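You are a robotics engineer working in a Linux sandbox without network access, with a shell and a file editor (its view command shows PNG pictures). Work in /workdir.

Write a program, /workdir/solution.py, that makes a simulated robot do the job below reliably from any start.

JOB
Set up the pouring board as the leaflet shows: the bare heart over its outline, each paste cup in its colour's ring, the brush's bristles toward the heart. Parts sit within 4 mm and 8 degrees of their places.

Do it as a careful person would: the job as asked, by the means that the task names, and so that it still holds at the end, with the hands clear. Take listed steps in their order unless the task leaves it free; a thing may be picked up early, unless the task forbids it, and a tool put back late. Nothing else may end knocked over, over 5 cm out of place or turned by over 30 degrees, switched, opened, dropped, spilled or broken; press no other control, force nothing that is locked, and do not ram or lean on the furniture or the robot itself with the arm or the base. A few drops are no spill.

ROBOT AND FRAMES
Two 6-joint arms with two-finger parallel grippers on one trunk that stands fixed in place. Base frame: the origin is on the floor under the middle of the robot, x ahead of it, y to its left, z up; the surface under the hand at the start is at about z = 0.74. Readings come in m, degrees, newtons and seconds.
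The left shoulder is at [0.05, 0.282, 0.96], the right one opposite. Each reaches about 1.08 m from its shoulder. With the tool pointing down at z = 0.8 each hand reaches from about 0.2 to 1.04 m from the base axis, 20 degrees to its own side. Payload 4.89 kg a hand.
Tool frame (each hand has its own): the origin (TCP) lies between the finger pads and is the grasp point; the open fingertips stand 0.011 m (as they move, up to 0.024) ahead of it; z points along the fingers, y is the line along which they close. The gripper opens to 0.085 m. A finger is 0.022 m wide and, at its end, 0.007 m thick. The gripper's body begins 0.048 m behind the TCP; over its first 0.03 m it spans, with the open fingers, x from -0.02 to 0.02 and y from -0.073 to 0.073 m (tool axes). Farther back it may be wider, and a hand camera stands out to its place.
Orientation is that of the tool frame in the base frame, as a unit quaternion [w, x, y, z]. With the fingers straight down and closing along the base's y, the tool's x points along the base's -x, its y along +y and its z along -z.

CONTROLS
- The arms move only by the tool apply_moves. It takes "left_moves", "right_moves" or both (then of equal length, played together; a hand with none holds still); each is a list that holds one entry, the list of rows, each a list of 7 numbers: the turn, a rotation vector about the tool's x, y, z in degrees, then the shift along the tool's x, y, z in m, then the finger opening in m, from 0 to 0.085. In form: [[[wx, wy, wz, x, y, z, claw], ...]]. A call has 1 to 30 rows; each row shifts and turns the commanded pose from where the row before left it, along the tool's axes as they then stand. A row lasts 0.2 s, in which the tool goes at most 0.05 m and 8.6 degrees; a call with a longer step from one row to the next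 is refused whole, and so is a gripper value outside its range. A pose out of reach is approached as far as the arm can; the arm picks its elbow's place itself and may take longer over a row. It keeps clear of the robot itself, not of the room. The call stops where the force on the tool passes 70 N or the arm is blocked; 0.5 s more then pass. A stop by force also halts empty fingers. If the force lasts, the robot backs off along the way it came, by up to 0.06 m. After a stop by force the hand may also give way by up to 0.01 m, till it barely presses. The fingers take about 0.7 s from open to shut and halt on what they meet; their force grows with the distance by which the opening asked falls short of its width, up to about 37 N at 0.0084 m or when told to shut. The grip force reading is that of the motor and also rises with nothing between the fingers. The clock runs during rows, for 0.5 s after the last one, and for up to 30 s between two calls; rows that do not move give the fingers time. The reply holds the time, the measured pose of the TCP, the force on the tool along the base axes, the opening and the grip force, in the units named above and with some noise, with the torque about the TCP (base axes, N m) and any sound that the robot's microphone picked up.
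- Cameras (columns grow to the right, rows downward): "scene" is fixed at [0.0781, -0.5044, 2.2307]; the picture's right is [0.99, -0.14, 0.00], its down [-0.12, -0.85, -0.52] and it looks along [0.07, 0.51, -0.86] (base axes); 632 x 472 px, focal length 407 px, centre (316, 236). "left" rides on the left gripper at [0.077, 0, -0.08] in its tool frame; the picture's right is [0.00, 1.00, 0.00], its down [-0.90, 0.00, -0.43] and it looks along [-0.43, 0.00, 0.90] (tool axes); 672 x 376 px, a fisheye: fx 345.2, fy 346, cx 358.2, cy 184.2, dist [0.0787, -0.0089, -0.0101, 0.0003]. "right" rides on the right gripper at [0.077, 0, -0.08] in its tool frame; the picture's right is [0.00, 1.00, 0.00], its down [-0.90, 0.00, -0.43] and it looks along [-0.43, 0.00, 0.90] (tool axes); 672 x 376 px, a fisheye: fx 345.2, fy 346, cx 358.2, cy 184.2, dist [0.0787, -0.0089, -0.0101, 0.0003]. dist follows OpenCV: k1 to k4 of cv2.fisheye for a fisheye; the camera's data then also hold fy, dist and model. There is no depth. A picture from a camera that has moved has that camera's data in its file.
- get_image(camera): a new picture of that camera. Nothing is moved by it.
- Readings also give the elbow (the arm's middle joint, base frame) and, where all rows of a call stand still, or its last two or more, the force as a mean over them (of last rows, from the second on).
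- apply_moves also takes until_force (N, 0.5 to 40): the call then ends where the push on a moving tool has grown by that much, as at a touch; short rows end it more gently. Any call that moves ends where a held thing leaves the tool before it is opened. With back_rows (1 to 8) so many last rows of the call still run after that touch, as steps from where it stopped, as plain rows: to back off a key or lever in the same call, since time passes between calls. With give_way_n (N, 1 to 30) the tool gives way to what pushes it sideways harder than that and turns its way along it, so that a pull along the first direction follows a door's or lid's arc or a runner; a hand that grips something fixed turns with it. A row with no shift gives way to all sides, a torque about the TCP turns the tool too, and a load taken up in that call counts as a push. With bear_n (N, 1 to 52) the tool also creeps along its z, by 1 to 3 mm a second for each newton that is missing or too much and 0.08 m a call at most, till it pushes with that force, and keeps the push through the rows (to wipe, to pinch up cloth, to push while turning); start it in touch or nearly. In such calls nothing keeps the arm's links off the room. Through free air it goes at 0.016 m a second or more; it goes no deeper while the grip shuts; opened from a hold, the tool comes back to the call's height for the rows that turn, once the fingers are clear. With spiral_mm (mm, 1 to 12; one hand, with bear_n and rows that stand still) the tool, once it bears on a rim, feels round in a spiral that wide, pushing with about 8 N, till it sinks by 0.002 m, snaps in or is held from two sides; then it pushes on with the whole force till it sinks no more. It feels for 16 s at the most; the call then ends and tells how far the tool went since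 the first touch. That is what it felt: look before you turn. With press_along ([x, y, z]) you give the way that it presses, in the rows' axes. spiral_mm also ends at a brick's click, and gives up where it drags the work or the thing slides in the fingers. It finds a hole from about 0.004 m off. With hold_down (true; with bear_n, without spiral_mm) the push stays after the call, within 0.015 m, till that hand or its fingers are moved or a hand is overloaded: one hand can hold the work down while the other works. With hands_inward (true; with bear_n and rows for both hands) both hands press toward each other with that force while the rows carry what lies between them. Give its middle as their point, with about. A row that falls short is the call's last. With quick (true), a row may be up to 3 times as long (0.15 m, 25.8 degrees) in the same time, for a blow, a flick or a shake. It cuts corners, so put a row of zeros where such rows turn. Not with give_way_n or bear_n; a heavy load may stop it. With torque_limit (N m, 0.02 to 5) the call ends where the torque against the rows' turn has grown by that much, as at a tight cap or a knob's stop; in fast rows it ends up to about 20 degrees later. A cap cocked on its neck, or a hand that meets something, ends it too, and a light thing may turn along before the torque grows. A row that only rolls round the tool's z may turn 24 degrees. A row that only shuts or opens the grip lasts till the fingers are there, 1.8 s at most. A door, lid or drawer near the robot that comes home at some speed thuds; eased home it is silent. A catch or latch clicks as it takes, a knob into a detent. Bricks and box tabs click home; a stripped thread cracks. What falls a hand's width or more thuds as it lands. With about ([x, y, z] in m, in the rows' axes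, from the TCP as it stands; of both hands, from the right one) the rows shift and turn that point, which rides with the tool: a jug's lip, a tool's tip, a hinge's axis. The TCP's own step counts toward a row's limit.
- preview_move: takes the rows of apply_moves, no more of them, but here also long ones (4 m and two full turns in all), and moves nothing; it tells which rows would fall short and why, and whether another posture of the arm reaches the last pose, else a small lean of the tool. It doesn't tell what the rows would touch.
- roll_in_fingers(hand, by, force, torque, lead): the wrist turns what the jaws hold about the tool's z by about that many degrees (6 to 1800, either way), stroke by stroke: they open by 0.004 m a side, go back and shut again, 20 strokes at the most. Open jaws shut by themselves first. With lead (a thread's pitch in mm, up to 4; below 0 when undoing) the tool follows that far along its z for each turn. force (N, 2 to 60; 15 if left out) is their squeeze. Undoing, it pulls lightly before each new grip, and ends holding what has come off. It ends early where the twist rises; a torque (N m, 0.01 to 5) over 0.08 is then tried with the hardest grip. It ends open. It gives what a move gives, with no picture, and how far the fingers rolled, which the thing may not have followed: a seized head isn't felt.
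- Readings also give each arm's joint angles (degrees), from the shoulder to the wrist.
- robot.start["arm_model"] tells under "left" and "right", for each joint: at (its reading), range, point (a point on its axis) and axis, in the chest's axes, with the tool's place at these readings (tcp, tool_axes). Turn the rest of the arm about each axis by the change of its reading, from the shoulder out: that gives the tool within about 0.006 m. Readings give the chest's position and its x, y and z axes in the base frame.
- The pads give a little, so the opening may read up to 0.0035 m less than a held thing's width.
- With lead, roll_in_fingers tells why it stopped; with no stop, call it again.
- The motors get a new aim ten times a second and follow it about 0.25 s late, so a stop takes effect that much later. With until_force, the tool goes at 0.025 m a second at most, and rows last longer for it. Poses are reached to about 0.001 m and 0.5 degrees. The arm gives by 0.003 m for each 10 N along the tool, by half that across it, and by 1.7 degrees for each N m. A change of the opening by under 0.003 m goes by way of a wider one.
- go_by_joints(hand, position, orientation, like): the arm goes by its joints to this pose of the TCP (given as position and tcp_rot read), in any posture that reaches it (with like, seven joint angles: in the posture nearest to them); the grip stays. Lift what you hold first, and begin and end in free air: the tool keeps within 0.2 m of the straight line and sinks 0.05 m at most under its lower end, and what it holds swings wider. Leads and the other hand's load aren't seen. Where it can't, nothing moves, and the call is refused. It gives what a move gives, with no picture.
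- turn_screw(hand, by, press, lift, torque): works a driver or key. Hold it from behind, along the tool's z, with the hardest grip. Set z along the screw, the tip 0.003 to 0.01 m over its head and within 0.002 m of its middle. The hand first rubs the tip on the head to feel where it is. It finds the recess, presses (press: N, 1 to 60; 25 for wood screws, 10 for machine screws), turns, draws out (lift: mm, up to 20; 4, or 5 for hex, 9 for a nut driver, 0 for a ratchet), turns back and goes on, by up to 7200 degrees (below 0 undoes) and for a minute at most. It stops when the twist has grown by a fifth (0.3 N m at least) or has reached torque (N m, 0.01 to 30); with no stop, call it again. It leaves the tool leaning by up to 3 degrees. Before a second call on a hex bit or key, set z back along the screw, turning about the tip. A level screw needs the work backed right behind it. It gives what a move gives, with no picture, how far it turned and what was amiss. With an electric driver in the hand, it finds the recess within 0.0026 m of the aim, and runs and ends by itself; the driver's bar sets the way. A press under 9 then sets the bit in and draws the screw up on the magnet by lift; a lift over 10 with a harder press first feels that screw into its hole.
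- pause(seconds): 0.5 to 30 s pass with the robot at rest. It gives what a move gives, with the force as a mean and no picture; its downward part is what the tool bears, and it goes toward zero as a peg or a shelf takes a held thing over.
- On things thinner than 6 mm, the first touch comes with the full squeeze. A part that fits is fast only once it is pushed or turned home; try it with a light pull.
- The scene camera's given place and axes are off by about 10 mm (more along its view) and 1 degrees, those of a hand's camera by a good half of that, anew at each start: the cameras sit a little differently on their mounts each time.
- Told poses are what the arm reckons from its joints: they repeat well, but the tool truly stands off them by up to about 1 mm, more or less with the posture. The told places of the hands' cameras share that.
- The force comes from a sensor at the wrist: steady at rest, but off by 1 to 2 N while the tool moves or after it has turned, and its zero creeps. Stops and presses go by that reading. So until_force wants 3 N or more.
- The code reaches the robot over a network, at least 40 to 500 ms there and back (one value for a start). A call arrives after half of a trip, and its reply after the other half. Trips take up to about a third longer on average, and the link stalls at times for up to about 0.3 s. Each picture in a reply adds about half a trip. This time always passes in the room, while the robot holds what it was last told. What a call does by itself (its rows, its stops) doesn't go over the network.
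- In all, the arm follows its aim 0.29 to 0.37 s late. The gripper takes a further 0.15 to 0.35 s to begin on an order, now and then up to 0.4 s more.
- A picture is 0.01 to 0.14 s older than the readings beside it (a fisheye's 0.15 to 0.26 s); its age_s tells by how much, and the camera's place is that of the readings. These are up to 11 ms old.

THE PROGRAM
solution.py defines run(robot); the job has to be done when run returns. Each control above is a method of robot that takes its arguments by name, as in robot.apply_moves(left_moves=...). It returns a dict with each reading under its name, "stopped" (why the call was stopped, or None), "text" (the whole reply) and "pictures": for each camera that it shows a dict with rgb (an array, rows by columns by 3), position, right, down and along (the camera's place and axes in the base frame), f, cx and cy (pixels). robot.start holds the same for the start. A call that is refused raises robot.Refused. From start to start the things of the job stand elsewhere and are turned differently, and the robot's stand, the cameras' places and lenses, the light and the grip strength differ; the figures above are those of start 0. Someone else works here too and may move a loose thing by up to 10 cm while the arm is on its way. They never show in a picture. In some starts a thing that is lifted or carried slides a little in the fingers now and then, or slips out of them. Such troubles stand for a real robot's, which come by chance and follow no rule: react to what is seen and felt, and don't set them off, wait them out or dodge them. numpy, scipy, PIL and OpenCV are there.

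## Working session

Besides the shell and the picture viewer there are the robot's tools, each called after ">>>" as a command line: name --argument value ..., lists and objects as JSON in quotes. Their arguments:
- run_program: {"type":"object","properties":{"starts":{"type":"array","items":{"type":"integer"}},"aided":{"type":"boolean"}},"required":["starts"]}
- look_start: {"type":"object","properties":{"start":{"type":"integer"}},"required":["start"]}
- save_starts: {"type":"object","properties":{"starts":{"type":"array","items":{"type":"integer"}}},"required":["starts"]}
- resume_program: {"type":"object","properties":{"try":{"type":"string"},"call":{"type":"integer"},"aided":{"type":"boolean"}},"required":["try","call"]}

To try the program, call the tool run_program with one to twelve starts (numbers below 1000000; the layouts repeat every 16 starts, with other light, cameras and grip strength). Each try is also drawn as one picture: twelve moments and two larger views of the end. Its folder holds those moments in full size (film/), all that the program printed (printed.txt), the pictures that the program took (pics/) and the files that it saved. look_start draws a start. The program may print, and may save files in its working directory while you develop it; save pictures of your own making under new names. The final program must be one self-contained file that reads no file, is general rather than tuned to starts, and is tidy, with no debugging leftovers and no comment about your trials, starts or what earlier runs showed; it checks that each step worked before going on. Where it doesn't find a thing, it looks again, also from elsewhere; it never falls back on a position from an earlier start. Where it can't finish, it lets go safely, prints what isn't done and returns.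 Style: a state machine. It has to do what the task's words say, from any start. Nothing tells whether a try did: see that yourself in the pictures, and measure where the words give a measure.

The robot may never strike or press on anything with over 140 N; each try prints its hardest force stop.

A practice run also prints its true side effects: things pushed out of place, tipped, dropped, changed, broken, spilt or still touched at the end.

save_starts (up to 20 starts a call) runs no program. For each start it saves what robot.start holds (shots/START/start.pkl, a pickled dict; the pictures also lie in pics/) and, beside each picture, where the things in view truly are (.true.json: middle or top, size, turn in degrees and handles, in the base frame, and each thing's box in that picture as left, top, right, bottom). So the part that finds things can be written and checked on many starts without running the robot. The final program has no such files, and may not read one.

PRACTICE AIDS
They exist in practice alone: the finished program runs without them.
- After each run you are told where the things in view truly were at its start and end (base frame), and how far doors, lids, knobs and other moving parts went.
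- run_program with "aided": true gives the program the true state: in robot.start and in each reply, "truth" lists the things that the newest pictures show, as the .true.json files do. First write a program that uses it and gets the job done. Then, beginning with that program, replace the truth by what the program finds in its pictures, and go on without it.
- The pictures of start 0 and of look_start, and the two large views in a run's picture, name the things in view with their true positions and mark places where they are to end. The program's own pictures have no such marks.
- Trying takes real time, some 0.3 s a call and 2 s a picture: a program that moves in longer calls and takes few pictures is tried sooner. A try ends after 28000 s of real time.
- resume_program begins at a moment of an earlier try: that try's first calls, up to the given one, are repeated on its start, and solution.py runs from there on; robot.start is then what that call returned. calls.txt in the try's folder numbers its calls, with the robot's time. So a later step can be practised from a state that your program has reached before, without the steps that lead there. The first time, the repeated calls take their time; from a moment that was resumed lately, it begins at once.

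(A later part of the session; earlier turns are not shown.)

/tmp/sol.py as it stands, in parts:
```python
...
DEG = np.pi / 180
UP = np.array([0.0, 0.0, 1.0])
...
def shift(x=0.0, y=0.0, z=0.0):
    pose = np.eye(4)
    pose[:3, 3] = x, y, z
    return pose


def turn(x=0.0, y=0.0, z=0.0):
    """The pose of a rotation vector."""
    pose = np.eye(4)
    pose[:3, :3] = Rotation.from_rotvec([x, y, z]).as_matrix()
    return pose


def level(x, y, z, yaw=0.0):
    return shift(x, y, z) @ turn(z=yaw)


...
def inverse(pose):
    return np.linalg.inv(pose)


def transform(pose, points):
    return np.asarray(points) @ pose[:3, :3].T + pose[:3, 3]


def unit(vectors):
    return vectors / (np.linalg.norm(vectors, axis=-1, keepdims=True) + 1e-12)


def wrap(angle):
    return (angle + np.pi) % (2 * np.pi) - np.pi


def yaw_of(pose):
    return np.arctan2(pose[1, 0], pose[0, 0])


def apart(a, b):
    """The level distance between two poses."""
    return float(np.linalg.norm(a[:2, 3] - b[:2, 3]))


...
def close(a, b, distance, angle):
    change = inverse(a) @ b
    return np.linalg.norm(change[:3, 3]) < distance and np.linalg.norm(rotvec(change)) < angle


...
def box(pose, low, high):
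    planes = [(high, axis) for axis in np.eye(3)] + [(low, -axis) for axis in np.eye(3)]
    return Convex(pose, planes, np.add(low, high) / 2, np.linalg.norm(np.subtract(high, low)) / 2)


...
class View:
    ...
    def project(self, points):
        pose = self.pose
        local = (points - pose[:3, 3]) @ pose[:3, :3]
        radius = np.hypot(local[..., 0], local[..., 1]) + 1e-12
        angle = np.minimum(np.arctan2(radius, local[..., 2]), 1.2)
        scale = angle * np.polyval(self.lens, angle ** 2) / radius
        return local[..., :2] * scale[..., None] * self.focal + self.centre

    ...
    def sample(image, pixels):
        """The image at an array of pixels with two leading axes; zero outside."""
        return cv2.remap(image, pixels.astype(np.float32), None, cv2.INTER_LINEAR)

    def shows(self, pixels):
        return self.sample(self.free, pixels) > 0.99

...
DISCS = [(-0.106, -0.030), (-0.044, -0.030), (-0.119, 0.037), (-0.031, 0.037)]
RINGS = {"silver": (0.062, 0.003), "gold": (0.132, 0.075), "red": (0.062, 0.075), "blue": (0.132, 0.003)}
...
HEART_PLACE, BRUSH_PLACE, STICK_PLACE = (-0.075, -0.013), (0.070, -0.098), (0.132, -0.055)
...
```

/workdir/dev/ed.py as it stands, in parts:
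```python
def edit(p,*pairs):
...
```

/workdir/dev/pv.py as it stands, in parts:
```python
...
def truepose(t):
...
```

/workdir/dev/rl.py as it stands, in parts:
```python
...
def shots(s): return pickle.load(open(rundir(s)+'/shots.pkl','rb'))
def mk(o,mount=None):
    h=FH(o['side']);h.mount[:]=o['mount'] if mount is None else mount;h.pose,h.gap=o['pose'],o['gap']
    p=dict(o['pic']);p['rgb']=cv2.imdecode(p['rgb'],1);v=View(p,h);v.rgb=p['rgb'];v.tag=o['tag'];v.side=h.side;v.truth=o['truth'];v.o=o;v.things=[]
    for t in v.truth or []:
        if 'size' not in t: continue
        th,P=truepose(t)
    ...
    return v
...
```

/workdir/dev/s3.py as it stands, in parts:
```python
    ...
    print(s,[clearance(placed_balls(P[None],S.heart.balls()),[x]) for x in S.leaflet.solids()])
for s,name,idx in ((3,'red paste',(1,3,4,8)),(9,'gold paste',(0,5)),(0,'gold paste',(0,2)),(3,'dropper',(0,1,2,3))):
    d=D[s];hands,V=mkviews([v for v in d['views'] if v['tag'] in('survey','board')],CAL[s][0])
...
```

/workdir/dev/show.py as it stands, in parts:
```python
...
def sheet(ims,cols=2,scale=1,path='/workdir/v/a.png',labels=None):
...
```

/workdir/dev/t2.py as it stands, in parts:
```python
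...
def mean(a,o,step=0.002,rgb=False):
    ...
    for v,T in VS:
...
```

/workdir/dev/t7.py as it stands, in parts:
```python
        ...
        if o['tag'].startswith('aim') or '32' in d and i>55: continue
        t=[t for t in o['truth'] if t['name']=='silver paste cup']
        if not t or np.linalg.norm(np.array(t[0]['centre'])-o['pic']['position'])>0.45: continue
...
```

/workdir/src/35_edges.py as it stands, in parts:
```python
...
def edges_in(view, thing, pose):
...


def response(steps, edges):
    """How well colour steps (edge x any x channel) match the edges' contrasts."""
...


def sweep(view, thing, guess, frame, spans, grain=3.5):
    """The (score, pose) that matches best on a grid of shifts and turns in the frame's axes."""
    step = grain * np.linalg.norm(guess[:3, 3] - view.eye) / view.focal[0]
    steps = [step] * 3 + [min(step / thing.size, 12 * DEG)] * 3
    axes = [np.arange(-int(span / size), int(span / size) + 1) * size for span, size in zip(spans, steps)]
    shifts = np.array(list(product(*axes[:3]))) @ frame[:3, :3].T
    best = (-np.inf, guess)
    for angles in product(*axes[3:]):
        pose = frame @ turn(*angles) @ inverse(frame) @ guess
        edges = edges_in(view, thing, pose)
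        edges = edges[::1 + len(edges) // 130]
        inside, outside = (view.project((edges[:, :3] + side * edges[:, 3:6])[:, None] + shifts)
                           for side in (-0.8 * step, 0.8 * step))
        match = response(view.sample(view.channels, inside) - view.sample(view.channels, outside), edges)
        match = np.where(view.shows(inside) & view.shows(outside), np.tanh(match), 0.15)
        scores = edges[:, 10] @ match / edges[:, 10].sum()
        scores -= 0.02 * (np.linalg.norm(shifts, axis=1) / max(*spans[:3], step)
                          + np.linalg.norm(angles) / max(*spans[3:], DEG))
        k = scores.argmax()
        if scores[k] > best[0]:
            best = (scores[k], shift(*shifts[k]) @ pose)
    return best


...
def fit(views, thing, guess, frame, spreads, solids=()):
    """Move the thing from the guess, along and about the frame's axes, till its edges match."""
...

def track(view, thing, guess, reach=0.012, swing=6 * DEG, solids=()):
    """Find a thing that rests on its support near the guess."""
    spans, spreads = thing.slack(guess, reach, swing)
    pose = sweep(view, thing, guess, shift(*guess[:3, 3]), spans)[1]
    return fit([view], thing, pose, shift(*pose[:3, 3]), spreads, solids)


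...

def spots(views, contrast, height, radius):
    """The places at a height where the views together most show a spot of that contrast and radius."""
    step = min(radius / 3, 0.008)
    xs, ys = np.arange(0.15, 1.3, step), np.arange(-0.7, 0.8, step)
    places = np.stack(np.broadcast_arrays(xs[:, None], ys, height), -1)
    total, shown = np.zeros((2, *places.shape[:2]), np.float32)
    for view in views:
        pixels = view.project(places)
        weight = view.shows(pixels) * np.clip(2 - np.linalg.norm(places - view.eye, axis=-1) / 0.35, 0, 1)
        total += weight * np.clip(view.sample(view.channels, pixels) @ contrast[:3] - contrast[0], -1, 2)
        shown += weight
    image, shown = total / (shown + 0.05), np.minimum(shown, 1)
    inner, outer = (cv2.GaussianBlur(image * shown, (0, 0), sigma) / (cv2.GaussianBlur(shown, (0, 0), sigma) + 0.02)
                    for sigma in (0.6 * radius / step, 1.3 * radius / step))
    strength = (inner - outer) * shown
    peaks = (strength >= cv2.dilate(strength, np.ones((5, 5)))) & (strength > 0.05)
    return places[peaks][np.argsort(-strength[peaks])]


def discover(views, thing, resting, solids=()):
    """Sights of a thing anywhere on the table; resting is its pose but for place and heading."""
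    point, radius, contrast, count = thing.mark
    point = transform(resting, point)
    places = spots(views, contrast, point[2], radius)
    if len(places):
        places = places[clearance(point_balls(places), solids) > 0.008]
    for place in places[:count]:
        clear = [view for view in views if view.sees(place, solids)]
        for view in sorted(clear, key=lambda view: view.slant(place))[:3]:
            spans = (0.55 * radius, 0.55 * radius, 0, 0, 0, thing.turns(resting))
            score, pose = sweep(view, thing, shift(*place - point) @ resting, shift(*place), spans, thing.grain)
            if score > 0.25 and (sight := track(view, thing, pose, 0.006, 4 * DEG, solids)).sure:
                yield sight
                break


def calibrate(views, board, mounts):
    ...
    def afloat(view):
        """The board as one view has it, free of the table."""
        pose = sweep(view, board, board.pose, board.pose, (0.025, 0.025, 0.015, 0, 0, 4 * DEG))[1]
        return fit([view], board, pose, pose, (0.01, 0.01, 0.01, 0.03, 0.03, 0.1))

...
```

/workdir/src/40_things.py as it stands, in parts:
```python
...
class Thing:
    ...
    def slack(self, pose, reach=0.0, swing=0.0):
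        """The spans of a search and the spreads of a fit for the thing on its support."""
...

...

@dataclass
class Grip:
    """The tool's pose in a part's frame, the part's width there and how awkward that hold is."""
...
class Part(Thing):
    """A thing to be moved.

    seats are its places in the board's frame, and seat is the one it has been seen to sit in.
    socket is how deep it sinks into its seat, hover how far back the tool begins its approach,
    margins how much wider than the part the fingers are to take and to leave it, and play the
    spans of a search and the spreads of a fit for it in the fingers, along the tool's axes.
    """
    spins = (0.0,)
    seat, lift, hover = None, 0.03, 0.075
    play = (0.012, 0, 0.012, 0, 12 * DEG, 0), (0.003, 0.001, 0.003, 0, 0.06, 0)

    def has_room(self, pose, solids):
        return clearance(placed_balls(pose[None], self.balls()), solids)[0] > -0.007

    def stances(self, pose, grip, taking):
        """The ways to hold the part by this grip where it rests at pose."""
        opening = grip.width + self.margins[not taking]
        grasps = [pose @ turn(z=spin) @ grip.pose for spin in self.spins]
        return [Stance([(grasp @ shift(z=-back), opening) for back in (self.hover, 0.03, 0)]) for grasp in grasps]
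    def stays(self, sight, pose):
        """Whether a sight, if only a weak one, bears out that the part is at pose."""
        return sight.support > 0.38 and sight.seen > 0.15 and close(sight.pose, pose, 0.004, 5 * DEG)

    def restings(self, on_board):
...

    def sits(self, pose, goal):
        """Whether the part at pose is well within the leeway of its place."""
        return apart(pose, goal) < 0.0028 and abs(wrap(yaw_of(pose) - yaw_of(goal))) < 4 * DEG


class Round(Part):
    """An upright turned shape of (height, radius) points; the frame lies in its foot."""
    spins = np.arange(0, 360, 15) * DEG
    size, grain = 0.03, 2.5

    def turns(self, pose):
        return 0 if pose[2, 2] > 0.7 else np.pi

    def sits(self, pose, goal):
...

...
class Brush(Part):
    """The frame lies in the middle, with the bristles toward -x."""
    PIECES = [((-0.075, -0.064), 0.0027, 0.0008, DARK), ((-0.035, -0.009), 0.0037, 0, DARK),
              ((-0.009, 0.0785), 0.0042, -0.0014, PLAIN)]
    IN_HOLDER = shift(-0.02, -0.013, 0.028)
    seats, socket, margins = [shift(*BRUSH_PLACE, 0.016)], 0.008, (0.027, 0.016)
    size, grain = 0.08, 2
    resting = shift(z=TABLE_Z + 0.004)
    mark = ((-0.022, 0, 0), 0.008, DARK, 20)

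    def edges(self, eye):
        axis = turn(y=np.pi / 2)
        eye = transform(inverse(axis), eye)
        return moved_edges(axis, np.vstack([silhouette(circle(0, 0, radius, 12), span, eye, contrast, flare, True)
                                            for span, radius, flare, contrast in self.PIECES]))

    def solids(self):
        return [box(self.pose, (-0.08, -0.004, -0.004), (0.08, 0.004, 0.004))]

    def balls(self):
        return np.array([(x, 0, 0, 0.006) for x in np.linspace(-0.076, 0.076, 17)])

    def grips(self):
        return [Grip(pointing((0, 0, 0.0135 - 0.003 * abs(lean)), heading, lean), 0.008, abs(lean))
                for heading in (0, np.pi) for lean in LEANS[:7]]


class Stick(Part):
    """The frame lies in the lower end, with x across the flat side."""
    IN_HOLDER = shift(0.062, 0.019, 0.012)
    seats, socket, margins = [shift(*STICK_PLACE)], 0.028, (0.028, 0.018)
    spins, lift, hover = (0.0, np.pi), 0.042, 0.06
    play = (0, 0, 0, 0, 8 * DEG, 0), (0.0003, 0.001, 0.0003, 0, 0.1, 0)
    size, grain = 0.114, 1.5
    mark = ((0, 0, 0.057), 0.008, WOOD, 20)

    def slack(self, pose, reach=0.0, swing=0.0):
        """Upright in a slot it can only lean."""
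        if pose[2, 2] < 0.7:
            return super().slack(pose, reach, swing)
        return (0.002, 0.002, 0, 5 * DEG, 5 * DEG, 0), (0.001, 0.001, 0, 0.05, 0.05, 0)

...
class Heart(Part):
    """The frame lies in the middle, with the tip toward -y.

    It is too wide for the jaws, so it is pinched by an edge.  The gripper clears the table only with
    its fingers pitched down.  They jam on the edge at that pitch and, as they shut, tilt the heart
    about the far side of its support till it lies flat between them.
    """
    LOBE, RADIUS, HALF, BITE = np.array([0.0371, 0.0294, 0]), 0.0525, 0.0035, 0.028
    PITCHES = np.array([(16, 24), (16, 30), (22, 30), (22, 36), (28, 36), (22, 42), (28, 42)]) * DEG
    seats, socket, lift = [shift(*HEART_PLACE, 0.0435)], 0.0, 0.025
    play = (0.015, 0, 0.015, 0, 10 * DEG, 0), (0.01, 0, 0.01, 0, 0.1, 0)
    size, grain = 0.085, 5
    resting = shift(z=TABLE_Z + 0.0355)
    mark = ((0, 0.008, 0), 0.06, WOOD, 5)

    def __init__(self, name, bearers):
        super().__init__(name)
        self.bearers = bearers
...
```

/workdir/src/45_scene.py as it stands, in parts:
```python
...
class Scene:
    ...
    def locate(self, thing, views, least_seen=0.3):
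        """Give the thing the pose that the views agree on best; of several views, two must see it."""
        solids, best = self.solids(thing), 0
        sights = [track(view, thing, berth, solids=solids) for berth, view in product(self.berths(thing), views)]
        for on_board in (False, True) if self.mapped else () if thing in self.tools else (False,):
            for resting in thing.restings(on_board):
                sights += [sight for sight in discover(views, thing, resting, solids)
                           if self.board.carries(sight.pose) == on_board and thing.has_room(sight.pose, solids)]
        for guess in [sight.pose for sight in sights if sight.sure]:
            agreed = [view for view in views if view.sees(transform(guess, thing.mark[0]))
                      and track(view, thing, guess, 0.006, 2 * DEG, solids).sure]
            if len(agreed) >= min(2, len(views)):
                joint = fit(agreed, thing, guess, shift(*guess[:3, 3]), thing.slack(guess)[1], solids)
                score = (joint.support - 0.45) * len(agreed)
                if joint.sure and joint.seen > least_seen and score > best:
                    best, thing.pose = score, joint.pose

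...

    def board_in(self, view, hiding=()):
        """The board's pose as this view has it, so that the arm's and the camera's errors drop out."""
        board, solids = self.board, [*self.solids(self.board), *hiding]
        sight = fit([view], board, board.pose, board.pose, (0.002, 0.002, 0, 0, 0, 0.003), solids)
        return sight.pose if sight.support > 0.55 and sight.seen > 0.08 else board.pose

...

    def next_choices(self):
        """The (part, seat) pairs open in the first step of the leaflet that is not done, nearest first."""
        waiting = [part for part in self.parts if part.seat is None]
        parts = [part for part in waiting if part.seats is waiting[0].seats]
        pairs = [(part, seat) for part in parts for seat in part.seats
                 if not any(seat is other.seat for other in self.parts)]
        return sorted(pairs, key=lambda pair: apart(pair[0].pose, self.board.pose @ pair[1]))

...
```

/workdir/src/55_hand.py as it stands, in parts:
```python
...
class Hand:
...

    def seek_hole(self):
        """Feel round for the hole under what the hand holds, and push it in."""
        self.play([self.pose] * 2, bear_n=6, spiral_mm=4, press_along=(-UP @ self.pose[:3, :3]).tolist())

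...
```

```bash
cd /workdir && for f in runs/01[123]*/log.txt; do echo $f | cut -c6-16; grep -A40 "^plan.* stir stick" $f | grep "aim\|set_down\|check\|STOP\|approach" | sed 's/STOP stopped in row 2 (\(left\|right\) hand):/SP/; s/the commanded.*//' | cut -c1-135; done | head -80
```

```text
011_start22
  approach c306 v73 t736 cpu0 err [ 0.5  2.8 -0. ] tilt 0.5/2 yaw 0.3 0.95/0.70/1.0mm/0.5 0.99/0.70/0.3mm/1.6 0.99/0.70/2.1mm/0.4
  aim c312 v74 t750 cpu0 err [ 0.5  4.9 -1. ] tilt 3.4/3 yaw -0.8 0.96/0.46/5.6mm/3.2 B[ 0.1 -0.3]
   SP it sank and bears again, or is held from two sides; 
  set_down c320 v74 t774 cpu0  feel True [ 0.1  0.6 27. ] feel True [-0.7  4.3 -1.1]
  check c321 v75 t774 cpu0 err [-0.3  0.3 -0. ] tilt 0.0/1 yaw -0.7 seat True off 0.5 0.99/0.70/0.5mm/0.0 B[ 0.3 -0.2]
012_start32
012_start33
  approach c373 v85 t824 cpu0 err [ 0.6  0.8 -0.1] tilt 3.6/2 yaw 0.0 0.99/0.70/0.2mm/3.6 0.98/0.70/0.1mm/0.3 1.00/0.70/2.6mm/1.7
  aim c379 v86 t836 cpu0 err [0.  0.6 0.3] tilt 1.3/1 yaw -179.9 0.99/0.45/2.2mm/1.2 B[0.6 0.4]
   SP it sank and bears again, or is held from two sides; 
  set_down c387 v86 t856 cpu0  feel True [ 0.5 -0.1 27.6] feel True [-0.5  1.5 -0.5]
  check c388 v87 t856 cpu0 err [ 0.  -0.7 -0. ] tilt 0.6/2 yaw -0.0 seat True off 0.7 1.00/0.70/0.2mm/0.6 B[0.3 0.5]
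012_start34
012_start35
012_start36
  approach c331 v80 t682 cpu0 err [-1.2  3.8 -0. ] tilt 0.8/2 yaw -0.3 0.89/0.70/0.1mm/0.8 0.98/0.70/0.1mm/2.2 1.00/0.70/0.2mm/1.6
  aim c337 v81 t694 cpu0 err [0.5 2.9 1.7] tilt 0.8/4 yaw 0.4 0.99/0.45/1.5mm/0.8 B[0.3 0.2]
  set_down c343 v81 t706 cpu0  feel True [0.3 0.3 1.2]
  check c344 v82 t706 cpu0 err [ 0.6  1.  -0.1] tilt 2.8/5 yaw 0.3 seat True off 2.9 0.97/0.70/0.2mm/2.8 B[ 0.1 -0.2]
012_start37
  approach c415 v101 t928 cpu0 err [ 0.5  0.7 -0. ] tilt 1.1/2 yaw 0.8 0.98/0.80/0.3mm/1.1 0.98/0.80/0.2mm/0.1 0.96/0.80/0.2mm/0.2
  aim c421 v102 t939 cpu0 err [0.8 3.9 0.7] tilt 2.9/1 yaw -0.2 0.98/0.48/5.5mm/3.1 B[ 1.2 -0.8]
   SP it sank and bears again, or is held from two sides; 
  set_down c429 v102 t970 cpu0  feel True [-0.3 -0.2 28.1] feel False [ 0.3 -3.  -3.1]
  check c430 v103 t970 cpu0 err [ 1.3 12.3  1. ] tilt 1.8/12 yaw 0.2 seat True off 2.0 0.84/0.70/1.2mm/1.8 B[ 0.2 -1.1]
013_start39
  approach c299 v69 t619 cpu0 err [ 0.4  0.7 -0. ] tilt 1.7/2 yaw 0.4 0.98/0.70/0.1mm/1.2 0.99/0.70/0.2mm/0.3 0.99/0.70/0.1mm/0.7
  aim c305 v70 t630 cpu0 err [2.7 0.4 0.9] tilt 2.5/1 yaw -0.4 0.92/0.30/4.4mm/2.5 B[-0.4  0.2]
   SP it sank and bears again, or is held from two sides; 
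  set_down c313 v70 t646 cpu0  feel True [ 0.8 -0.2 27.4] feel True [ 1.9 -0.5  0.5]
  check c314 v71 t646 cpu0 err [ 4.1  0.1 -0. ] tilt 0.2/5 yaw 179.7 seat True off 0.4 0.90/0.70/0.6mm/0.2 B[-0.1  0.3]
  approach c336 v76 t696 cpu0 err [-0.9 -0.9 -0.2] tilt 4.8/5 yaw 179.7 0.92/0.70/0.2mm/0.5 0.94/0.70/0.2mm/0.1 0.97/0.70/0.3mm/0.2
  aim c340 v77 t702 cpu0 err [-0.6  0.2  0.5] tilt 2.2/0 yaw 179.5 0.99/0.55/3.7mm/2.1 B[0.5 0. ]
   SP it sank and bears again, or is held from two sides; 
  set_down c348 v77 t717 cpu0  feel True [ 0.9 -0.6 28.6] feel True [ 1.1 -1.   0.7]
  check c353 v79 t724 cpu0 err [-1.2  0.5 -0. ] tilt 2.2/3 yaw 179.6 seat True off 1.1 0.93/0.70/0.6mm/3.0 B[0.1 0.2] 0.74/0.70/0.9mm/1
013_start40
  approach c292 v70 t565 cpu0 err [-1.3  2.  -0. ] tilt 1.4/2 yaw 0.2 0.96/0.70/0.6mm/1.7 0.95/0.80/0.0mm/0.2 0.97/0.80/0.1mm/0.9
  approach c309 v75 t619 cpu0 err [ 0.7 -0.7 -0.1] tilt 3.9/5 yaw -0.2 0.97/0.70/0.1mm/1.1 0.97/0.70/0.2mm/0.3 0.99/0.70/0.4mm/0.4
  aim c315 v76 t630 cpu0 err [-0.3  0.   0. ] tilt 1.8/0 yaw 179.7 0.98/0.45/2.7mm/1.5 B[-0.1  0. ]
  set_down c321 v76 t642 cpu0  feel True [-0.5  0.7  0.4]
  check c322 v77 t642 cpu0 err [-0.1 -3.5 -0. ] tilt 0.3/5 yaw -0.2 seat True off 0.6 0.97/0.70/0.6mm/0.3 B[-0.1  0.3]
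  approach c344 v82 t690 cpu0 err [-0.3  1.9 -0.4] tilt 6.5/5 yaw -0.2 0.92/0.70/0.4mm/0.1 0.94/0.70/0.1mm/0.1 0.97/0.70/0.2mm/0.7
  aim c348 v83 t696 cpu0 err [-0.4  0.5  0.1] tilt 1.0/2 yaw -0.3 0.90/0.45/2.4mm/1.4 B[-0.3 -0. ]
  set_down c354 v83 t708 cpu0  feel True [-0.  -0.1  0.4]
  check c355 v84 t708 cpu0 err [-0.2  3.6 -0. ] tilt 0.3/5 yaw -0.1 seat True off 0.5 0.91/0.80/0.6mm/0.3 B[-0.4  0.1]
013_start41
  approach c388 v94 t721 cpu0 err [ 1.  -0.2 -0.1] tilt 4.0/2 yaw 0.3 0.96/0.70/0.5mm/1.3 0.97/0.70/0.5mm/0.3 1.00/0.70/1.9mm/1.9
  aim c394 v95 t731 cpu0 err [ 1.1 -0.5 -0.3] tilt 1.9/1 yaw 179.9 0.98/0.43/3.3mm/1.8 B[0.7 0.1]
   SP it sank and bears again, or is held from two sides; 
  set_down c402 v95 t746 cpu0  feel True [-0.4 -0.  26.3] feel True [ 0.2  0.7 -0.3]
  check c403 v96 t746 cpu0 err [ 0.6 -1.  -0. ] tilt 1.0/2 yaw 0.0 seat True off 0.8 0.99/0.70/0.3mm/1.0 B[ 0.7 -0. ]
013_start42
013_start43
013_start44
  approach c297 v70 t607 cpu0 err [-0.4 -0.  -0.1] tilt 3.8/2 yaw 0.3 0.97/0.70/0.5mm/1.2 0.96/0.70/0.2mm/0.2 0.94/0.70/0.4mm/0.5
  aim c303 v71 t617 cpu0 err [-2.5 -0.5  0.6] tilt 3.4/1 yaw 179.5 0.87/0.48/6.0mm/3.4 B[-0.3  0.1]
   SP it sank and bears again, or is held from two sides; 
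  set_down c311 v71 t635 cpu0  feel True [ 0.1  0.7 28.5] feel True [-1.5 -1.2  0.4]
  check c312 v72 t635 cpu0 err [-1.2  0.4 -0. ] tilt 0.4/2 yaw 179.5 seat True off 0.7 0.97/0.70/0.6mm/0.4 B[-0.2  0.2]
013_start45
013_start46
  approach c292 v69 t573 cpu0 err [-0.2 -2.  -0.1] tilt 3.6/2 yaw 0.5 0.93/0.80/0.5mm/0.7 0.96/0.80/0.2mm/0.2 0.99/0.70/0.5mm/0.8
  aim c298 v70 t586 cpu0 err [-0.7 -0.4 -0.3] tilt 0.9/1 yaw 179.7 1.00/0.38/1.7mm/0.9 B[-0.4 -0. ]
   STOP None ht joints allow a turn about the tool's z of: [140.0, -200.0] | the right tool went since the first touch: [-0.0038, 0.001
  set_down c306 v70 t618 cpu0  feel True [ 0.3 -0.2 25.5] feel True [-4.2  1.2 -0.6]
  check c314 v73 t630 cpu1 err [-0.6 -1.8 -0.2] tilt 5.2/5 yaw -179.6 seat False off 4.3 0.91/0.80/0.7mm/5.3 B[-0.4 -0.4] 0.81/0.70/0.4
  approach c323 v76 t645 cpu0 err [ 1.  -0.3 -0.1] tilt 3.7/5 yaw -179.5 0.98/0.70/0.5mm/1.8 0.98/0.70/0.2mm/0.1 0.96/0.70/1.9mm/1.9
  aim c327 v77 t650 cpu0 err [ 2.1 -0.6 25.4] tilt 0.4/1 yaw -0.3 0.99/0.46/0.8mm/0.2 B[-0.3 -0.5]
   STOP None .28, 1.248] | right joints allow a turn about the tool's z of: [320.0, -20.0] | the right tool went since the first touch:
  set_down c333 v77 t674 cpu0  feel True [ 0.1  0.8 25.1] feel True [ 0.1 -0.1 24.1]
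  aim c334 v78 t674 cpu0 err [ 1.2 -0.3 24.4] tilt 0.5/2 yaw 0.1 0.98/0.46/1.4mm/0.8 B[-0.2 -0.4]
   STOP None  1.2479] | right joints allow a turn about the tool's z of: [320.0, -20.0] | the right tool went since the first touch: [-
  set_down c340 v78 t699 cpu0  feel True [ 0.6  0.6 24. ] feel True [ 1.2 -0.6 22.9]
  aim c341 v79 t699 cpu0 err [ 0.6  0.  23. ] tilt 1.3/2 yaw -0.6 0.97/0.45/2.1mm/1.2 B[-0.1 -0.3]
   STOP None 0.2822, 1.251] | right joints allow a turn about the tool's z of: [320.0, -20.0] | the right tool went since the first tou
  set_down c347 v79 t723 cpu0  feel True [ 0.2 -0.1 23.1] feel True [-0.1 -1.7 22.5]
  aim c348 v80 t723 cpu0 err [ 2.  -0.6 22.5] tilt 0.1/1 yaw 0.1 0.99/0.45/0.3mm/0.1 B[-0.2 -0.5]
   STOP None 811, 1.249] | right joints allow a turn about the tool's z of: [320.0, -20.0] | the right tool went since the first touch:
```

```bash
cd /workdir && ls runs/013_start46 runs/013_start46/film | head -30; cd dev; cat > st.py <<'E'
from rl import *
import os
ims=[];lab=[]
for d in sorted(glob.glob('/workdir/runs/01[1-3]*')):
    d=os.path.basename(d);O=shots(d);B=None
    for i,o in enumerate(O):
        for t in o['truth']:
            if t['name']=='pouring board': B=truepose(t)[1]
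        t=[t for t in o['truth'] if 'stir' in t['name']]
        if t and (o['tag']=='check stir stick' and O[i-1]['tag'].startswith('aim') or i==len(O)-1) and t[0]['centre'][2]>0.8095:
            t=t[0];print(d,i,o['tag'][:7],(transform(inverse(B),t['centre'])[:2]-STICK_PLACE)*1000,t['tilt'],t['foot_top_z'],t['size'])
            if len(ims)<12 and o['tag'].startswith('check'):
                v=mk(o);u=np.clip(v.project(np.array(t['centre'])),(110,180),(560,196)).astype(int);ims.append(v.rgb[u[1]-180:u[1]+180,u[0]-110:u[0]+110][::-1,::-1,::-1]);lab.append(f"{d[-2:]} {i} t{t['tilt']}")
sheet(ims,6,1.1,labels=lab)
E
python st.py
```

```text
runs/013_start46:
calls.txt
film
film.png
log.txt
pics
printed.txt
shots.pkl
solution.py

runs/013_start46/film:
00_0s.png
01_35s.png
02_74s.png
03_127s.png
04_163s.png
05_206s.png
06_289s.png
07_362s.png
08_449s.png
09_556s.png
10_795s.png
11_899s.png
011_start22 74 check s [0.975 0.312] 1 [0.754, 0.868] [0.01, 0.002, 0.114]
011_start22 76 inspect [0.975 0.312] 1 [0.754, 0.868] [0.01, 0.002, 0.114]
012_start33 86 check s [-2. -0.] 2 [0.754, 0.868] [0.01, 0.002, 0.114]
012_start33 88 inspect [-2. -0.] 2 [0.754, 0.868] [0.01, 0.002, 0.114]
012_start36 81 check s [3.351 0.842] 5 [0.754, 0.868] [0.01, 0.002, 0.114]
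012_start36 83 inspect [3.351 0.842] 5 [0.754, 0.868] [0.01, 0.002, 0.114]
012_start37 102 check s [12.104 -0.534] 12 [0.753, 0.866] [0.01, 0.002, 0.114]
012_start37 104 inspect [12.104 -0.534] 12 [0.753, 0.866] [0.01, 0.002, 0.114]
013_start39 70 check s [-3.815 -0.872] 5 [0.754, 0.868] [0.01, 0.002, 0.114]
013_start39 77 check s [ 3.032 -2.327] 3 [0.754, 0.868] [0.01, 0.002, 0.114]
013_start39 80 inspect [ 3.032 -2.327] 3 [0.754, 0.868] [0.01, 0.002, 0.114]
013_start40 76 check s [-4.007 -0.775] 5 [0.754, 0.868] [0.01, 0.002, 0.114]
013_start40 83 check s [ 2.992 -0.653] 5 [0.754, 0.868] [0.01, 0.002, 0.114]
013_start40 85 inspect [ 2.992 -0.653] 5 [0.754, 0.868] [0.01, 0.002, 0.114]
013_start41 95 check s [-2.  1.] 2 [0.754, 0.868] [0.01, 0.002, 0.114]
013_start41 97 inspect [-2.  1.] 2 [0.754, 0.868] [0.01, 0.002, 0.114]
013_start44 71 check s [2.435 0.343] 2 [0.754, 0.868] [0.01, 0.002, 0.114]
013_start44 73 inspect [2.435 0.343] 2 [0.754, 0.868] [0.01, 0.002, 0.114]
013_start46 70 check s [-2.91   0.873] 5 [0.754, 0.868] [0.01, 0.002, 0.114]
013_start46 82 check s [-2.91   0.873] 5 [0.754, 0.868] [0.01, 0.002, 0.114]
013_start46 89 check s [ 2.287 -1.771] 4 [0.754, 0.868] [0.01, 0.002, 0.114]
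013_start46 91 inspect [ 2.287 -1.771] 4 [0.754, 0.868] [0.01, 0.002, 0.114]
013_start47 102 check s [12.903  4.521] 12 [0.753, 0.866] [0.01, 0.002, 0.114]
013_start47 105 inspect [12.903  4.521] 12 [0.753, 0.866] [0.01, 0.002, 0.114]
```

View /workdir/v/a.png

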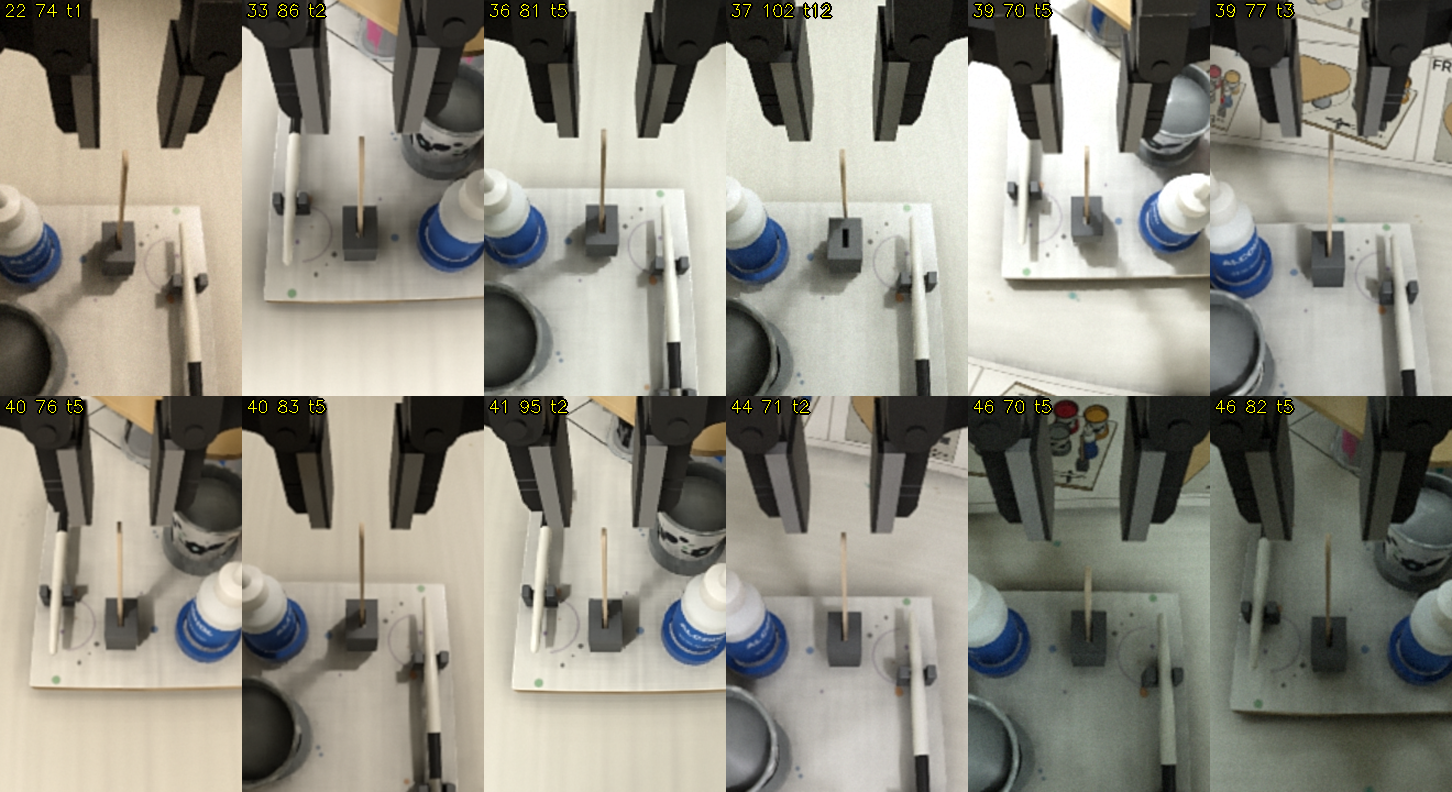

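```bash
cd /workdir && grep -B4 -A3 "left the tool" runs/013_start42/log.txt | cut -c1-150; cat > dev/score.py <<'E'
# true end state of logged (aided) runs
from rl import *
import os
def score(d):
    O=shots(d);last={};ris=[]
    for o in O:
        for t in o['truth'] or []:
            if 'size' not in t: continue
            if 'riser' in t['name']: ris=[r for r in ris if np.linalg.norm(np.subtract(r['centre'],t['centre']))>0.02]+[t]
            else: last[t['name']]=t
    b=last['pouring board'];B=inverse(truepose(b)[1]);out=[]
    def off(t,g): return np.linalg.norm(transform(B,t['centre'])[:2]-g)*1000
    out.append('ris '+' '.join(f"{min(off(r,g) for r in ris):.1f}" for g in DISCS));bad=max(min(off(r,g) for r in ris) for g in DISCS)>4
    for k,g in (('plywood',HEART_PLACE),('silver paste',RINGS['silver']),('gold paste',RINGS['gold']),('red paste',RINGS['red']),('dropper',RINGS['blue']),('dabbing',BRUSH_PLACE),('stir',STICK_PLACE)):
        t=[t for n,t in last.items() if k in n][0];e=off(t,g);y=wrap((t['yaw']-b['yaw'])*DEG)/DEG;bad|=e>4
        out.append(f"{k[:4]} {e:.1f}"+(f"/{y:.0f}°" if k in('plywood','dabbing') else '')+(f"/t{t['tilt']}" if t['tilt']>0 and k!='dabbing' else ''))
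    print(d,'BAD' if bad else 'ok ',' | '.join(out))
for d in sorted(glob.glob('/workdir/runs/'+sys.argv[1])): score(os.path.basename(d))
E
cd dev; python score.py '01[1-3]*'
```

```text
search c41 v16 t91 cpu15 16 views
plan c41 v16 t91 cpu2 riser cup 1 left lean 0,0 cost 0.1  from [ 0.533 -0.028  0.74 ]
  approach c50 v19 t129 cpu0 err [-0.4  0.4  0. ] tilt 0.0/0 0.85/1.00/0.5mm/0.0 0.85/1.00/0.3mm/0.0 0.89/1.00/0.6mm/0.0
  grasp c52 v19 t133 cpu0 gap 0.0458
   STOP stopped in row 1 (left hand): the held thing left the tool; the commanded pose is now the measured one 
!! carry c55 v19 Trouble('the left arm fell short (stopped in row 1 (left hand): the held thing left the tool; the commanded pose is now the measured 
recover c57 v19 t142 cpu0 
search c62 v21 t153 cpu1 2 views
plan c62 v21 t153 cpu2 riser cup 1 left lean 0,0 cost 0.1  from [0.559 0.163 0.74 ]
011_start22 ok  ris 0.5 0.5 1.1 0.8 | plyw 1.5/0° | silv 1.5 | gold 0.4 | red  0.3 | drop 1.7 | dabb 1.4/0° | stir 1.0/t1
012_start32 BAD ris 1.9 1.8 0.3 1.4 | plyw 1.7/0° | silv 409.5 | gold 361.2 | red  463.9 | drop 516.7 | dabb 190.5/121° | stir 205.1/t2
012_start33 ok  ris 1.0 1.0 0.0 1.0 | plyw 1.0/0° | silv 1.0 | gold 1.0 | red  1.0 | drop 1.0 | dabb 1.0/0° | stir 2.0/t2
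012_start34 BAD ris 0.7 0.5 1.4 0.3 | plyw 5.1/0° | silv 381.4 | gold 292.0 | red  462.4 | drop 197.0 | dabb 338.7/-7° | stir 323.1/t2
012_start35 BAD ris 241.1 247.9 174.8 188.0 | plyw 353.3/109° | silv 520.3 | gold 412.9 | red  323.7 | drop 551.4 | dabb 201.0/98° | stir 212.4/t2
012_start36 ok  ris 0.9 0.5 0.4 1.0 | plyw 2.7/0° | silv 1.1 | gold 0.9 | red  0.9 | drop 0.4 | dabb 1.2/1° | stir 3.5/t5
012_start37 BAD ris 1.5 0.6 2.2 1.9 | plyw 2.0/0° | silv 0.3 | gold 0.7 | red  1.1 | drop 1.4 | dabb 2.3/0° | stir 12.1/t12
013_start39 ok  ris 0.8 0.5 1.2 0.3 | plyw 0.5/-1° | silv 2.1 | gold 0.9 | red  2.0 | drop 1.5 | dabb 2.0/0° | stir 3.8/t3
013_start40 ok  ris 0.5 0.5 1.0 0.6 | plyw 0.8/0° | silv 1.5 | gold 0.4 | red  1.0 | drop 1.1 | dabb 1.7/0° | stir 3.1/t5
013_start41 ok  ris 1.0 1.0 1.0 1.4 | plyw 0.0/0° | silv 1.0 | gold 1.0 | red  0.0 | drop 0.0 | dabb 1.0/0° | stir 2.2/t2
013_start42 BAD ris 1.0 0.0 1.0 0.0 | plyw 1.4/0° | silv 1.4 | gold 1.4 | red  1.0 | drop 73.4/t90 | dabb 401.1/5° | stir 382.4/t2
013_start43 BAD ris 1.4 1.9 2.2 0.7 | plyw 1.1/-1° | silv 1.5 | gold 1.8 | red  2.3 | drop 0.7 | dabb 4.4/-1° | stir 154.8/t2
013_start44 ok  ris 0.7 1.8 1.1 0.6 | plyw 0.1/1° | silv 1.4 | gold 1.8 | red  1.6 | drop 2.0 | dabb 1.9/1° | stir 2.5/t2
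013_start45 BAD ris 1.0 1.1 0.6 1.1 | plyw 0.7/0° | silv 1.1 | gold 1.5 | red  1.6 | drop 274.1/t90 | dabb 404.5/1° | stir 387.2/t2
013_start46 ok  ris 0.5 1.3 0.2 1.1 | plyw 2.3/0° | silv 2.4 | gold 1.4 | red  1.9 | drop 1.2 | dabb 1.1/0° | stir 2.9/t4
013_start47 BAD ris 0.5 0.6 0.7 0.6 | plyw 1.3/0° | silv 1.5 | gold 1.3 | red  1.3 | drop 1.0 | dabb 3.7/0° | stir 13.7/t12
```

```bash
cd /workdir && python - <<'E'
import sys;sys.path.insert(0,'dev');from ed import edit
edit('35_edges.py',
(("def sweep(view,","@dataclass\nclass Marks"),'''def sweep(views, thing, guess, frame, spans, grain=3.5):
    """The (score, pose) that matches best on a grid of shifts and turns in the frame's axes."""
    step = grain * max(np.linalg.norm(guess[:3, 3] - view.eye) / view.focal[0] for view in views)
    steps = [step] * 3 + [min(step / thing.size, 12 * DEG)] * 3
    axes = [np.arange(-int(span / size), int(span / size) + 1) * size for span, size in zip(spans, steps)]
    shifts = np.array(list(product(*axes[:3]))) @ frame[:3, :3].T

    def matches(view, pose):
        edges = edges_in(view, thing, pose)
        edges = edges[::1 + len(edges) // 130]
        inside, outside = (view.project((edges[:, :3] + side * edges[:, 3:6])[:, None] + shifts)
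                           for side in (-0.8 * step, 0.8 * step))
        match = response(view.sample(view.channels, inside) - view.sample(view.channels, outside), edges)
        match = np.where(view.shows(inside) & view.shows(outside), np.tanh(match), 0.15)
        return edges[:, 10] @ match / edges[:, 10].sum()

    best = (-np.inf, guess)
    for angles in product(*axes[3:]):
        pose = frame @ turn(*angles) @ inverse(frame) @ guess
        scores = np.mean([matches(view, pose) for view in views], axis=0)
        scores -= 0.02 * (np.linalg.norm(shifts, axis=1) / max(*spans[:3], step)
                          + np.linalg.norm(angles) / max(*spans[3:], DEG))
        k = scores.argmax()
        if scores[k] > best[0]:
            best = (scores[k], shift(*shifts[k]) @ pose)
    return best


'''),
(("def track(view,","def spots("),'''def track(views, thing, guess, reach=0.012, swing=6 * DEG, solids=()):
    """Find a thing that rests on its support near the guess."""
    spans, spreads = thing.slack(guess, reach, swing)
    pose = sweep(views, thing, guess, shift(*guess[:3, 3]), spans)[1]
    return fit(views, thing, pose, shift(*pose[:3, 3]), spreads, solids)


def track_held(views, part, guess, tool, solids):
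    """Find a part between the fingers, which shade it; it may have slid down along their pads."""
    across = tool[:3, 1]
    ahead = unit(np.cross(across, UP))
    pads = shift(*tool[:3, 3])
    pads[:3, :3] = np.c_[ahead, across, np.cross(ahead, across)]
    spans, spreads = part.play
    shade = [*solids, box(tool, (-0.013, -0.006, -0.02), (0.013, 0.006, 0.03))]
    return fit(views, part, sweep(views, part, guess, pads, spans)[1], pads, spreads, shade)


'''),
("score, pose = sweep(view, thing, shift(*place - point) @ resting, shift(*place), spans, thing.grain)","score, pose = sweep([view], thing, shift(*place - point) @ resting, shift(*place), spans, thing.grain)"),
("(sight := track(view, thing,","(sight := track([view], thing,"),
("pose = sweep(view, board,","pose = sweep([view], board,"))
edit('40_things.py',
('''    socket is how deep it sinks into its seat, hover how far back the tool begins its approach,
    margins how much wider than the part the fingers are to take and to leave it, and play the
    spans of a search and the spreads of a fit for it in the fingers, along the tool's axes.
    """
    spins = (0.0,)
    seat, lift, hover = None, 0.03, 0.075
    play = (0.012, 0, 0.012, 0, 12 * DEG, 0), (0.003, 0.001, 0.003, 0, 0.06, 0)
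''','''    socket is how deep it sinks into its seat, spiral how widely the seat is felt for, hover how far
    back the tool begins its approach, margins how much wider than the part the fingers are to take
    and to leave it, and play the spans of a search and the spreads of a fit for it in the fingers.
    A flat part shows the hand that holds it only its edge, so it is looked at from elsewhere.
    """
    spins = (0.0,)
    seat, lift, hover, spiral, flat = None, 0.03, 0.075, 0.004, False
    play = (0, 0.002, 0.02, 0, 0, 0), (0, 0.001, 0.01, 0, 0, 0)
'''),
('''        return sight.support > 0.38 and sight.seen > 0.15 and close(sight.pose, pose, 0.004, 5 * DEG)
''','''        leeway = (0.01, 8 * DEG) if sight.sure else (0.004, 5 * DEG)
        return sight.support > 0.42 and sight.seen > 0.15 and close(sight.pose, pose, *leeway)

    def face(self):
        """The direction from which it is seen best, if there is one."""
        return None
'''),
('''    size, grain = 0.08, 2
''','''    play = (0, 0, 0, 0, 0, 0), (0, 0.001, 0.0002, 0, 0, 0)
    size, grain = 0.08, 2
'''),
('''    spins, lift, hover = (0.0, np.pi), 0.042, 0.06
    play = (0, 0, 0, 0, 8 * DEG, 0), (0.0003, 0.001, 0.0003, 0, 0.1, 0)
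''','''    spins, lift, hover, spiral, flat = (0.0, np.pi), 0.038, 0.06, 0.002, True
    play = (0, 0, 0.03, 0, 8 * DEG, 0), (0.002, 0.002, 0.01, 0, 0.1, 0)
'''),
('''    def sits(self, pose, goal):
        return apart(pose @ shift(z=0.057), goal) < 0.0033
''','''    def sits(self, pose, goal):
        return apart(pose @ shift(z=0.057), goal) < 0.0032

    def face(self):
        return self.pose[:3, 1]

    def stances(self, pose, grip, taking):
        """In a slot it is taken as upright, which the shutting fingers make it."""
        if pose[2, 2] > 0.7:
            pose = level(*transform(pose, 0.014 * UP)[:2], pose[2, 3], yaw_of(pose))
        return super().stances(pose, grip, taking)
'''),
("seats, socket, lift = [shift(*HEART_PLACE, 0.0435)], 0.0, 0.025","seats, socket, lift, flat = [shift(*HEART_PLACE, 0.0435)], 0.0, 0.025, True"))
edit('45_scene.py',
("track(view, thing, berth,","track([view], thing, berth,"),("and track(view, thing, guess,","and track([view], thing, guess,"),
(("    def board_in(self","    def next_choices"),'''    def board_in(self, views, hiding=()):
        """The board's pose as the first view has it, so that the arm's and the camera's errors drop out.

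        The other views are shifted so as to agree with it.
        """
        board, solids = self.board, [*self.solids(self.board), *hiding]
        sights = [fit([view], board, board.pose, board.pose, (0.002, 0.002, 0, 0, 0, 0.003), solids) for view in views]
        poses = [sight.pose if sight.support > 0.55 and sight.seen > 0.08 else board.pose for sight in sights]
        for view, pose in zip(views, poses):
            view.told = poses[0] @ inverse(pose) @ view.told
        return poses[0]

    def judge(self, part, views, seat):
        """Look for a part where it was left, and note whether it sits in that seat; return whether it was seen."""
        board = self.board_in(views)
        sight = track(views, part, part.pose, 0.008, 4 * DEG, self.solids(part))
        if not sight.sure and not part.stays(sight, part.pose):
            return False
        part.pose = sight.pose
        part.seat = seat if seat is not None and part.sits(part.pose, board @ seat) else None
        return True

'''))
edit('55_hand.py',
('''    def seek_hole(self):''','''    def seek_hole(self, width):'''),("spiral_mm=4,","spiral_mm=1000 * width,"))
E
grep -n "vantages\|look_at" src/*.py
```

```text
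src/60_plan.py:116:def vantages(hand, points, distance, swing, solids, unknown):
src/70_job.py:81:            views = [self.look_at(hand, scene.board.outline(), distance, swing * DEG)
src/70_job.py:99:            view = self.look_at(hands[0], around, 0.28, swing * DEG) or self.look_at(hands[1], around, 0.28)
src/70_job.py:168:            view = self.look_at(other, part.outline(), 0.3, alone=False)
src/70_job.py:216:        looks += [lambda swing=swing: self.look_at(move.hand, part.outline(), 0.24, swing) for swing in (0, 1)]
src/70_job.py:229:        views = [self.look_at(hand, scene.board.outline(), 0.32) for hand in self.hands]
src/70_job.py:292:    def look_at(self, hand, points, distance, swing=0.0, alone=True):
src/70_job.py:297:        for pose in vantages(hand, points, distance, swing, self.obstacles(hand), unknown)[:8]:
```

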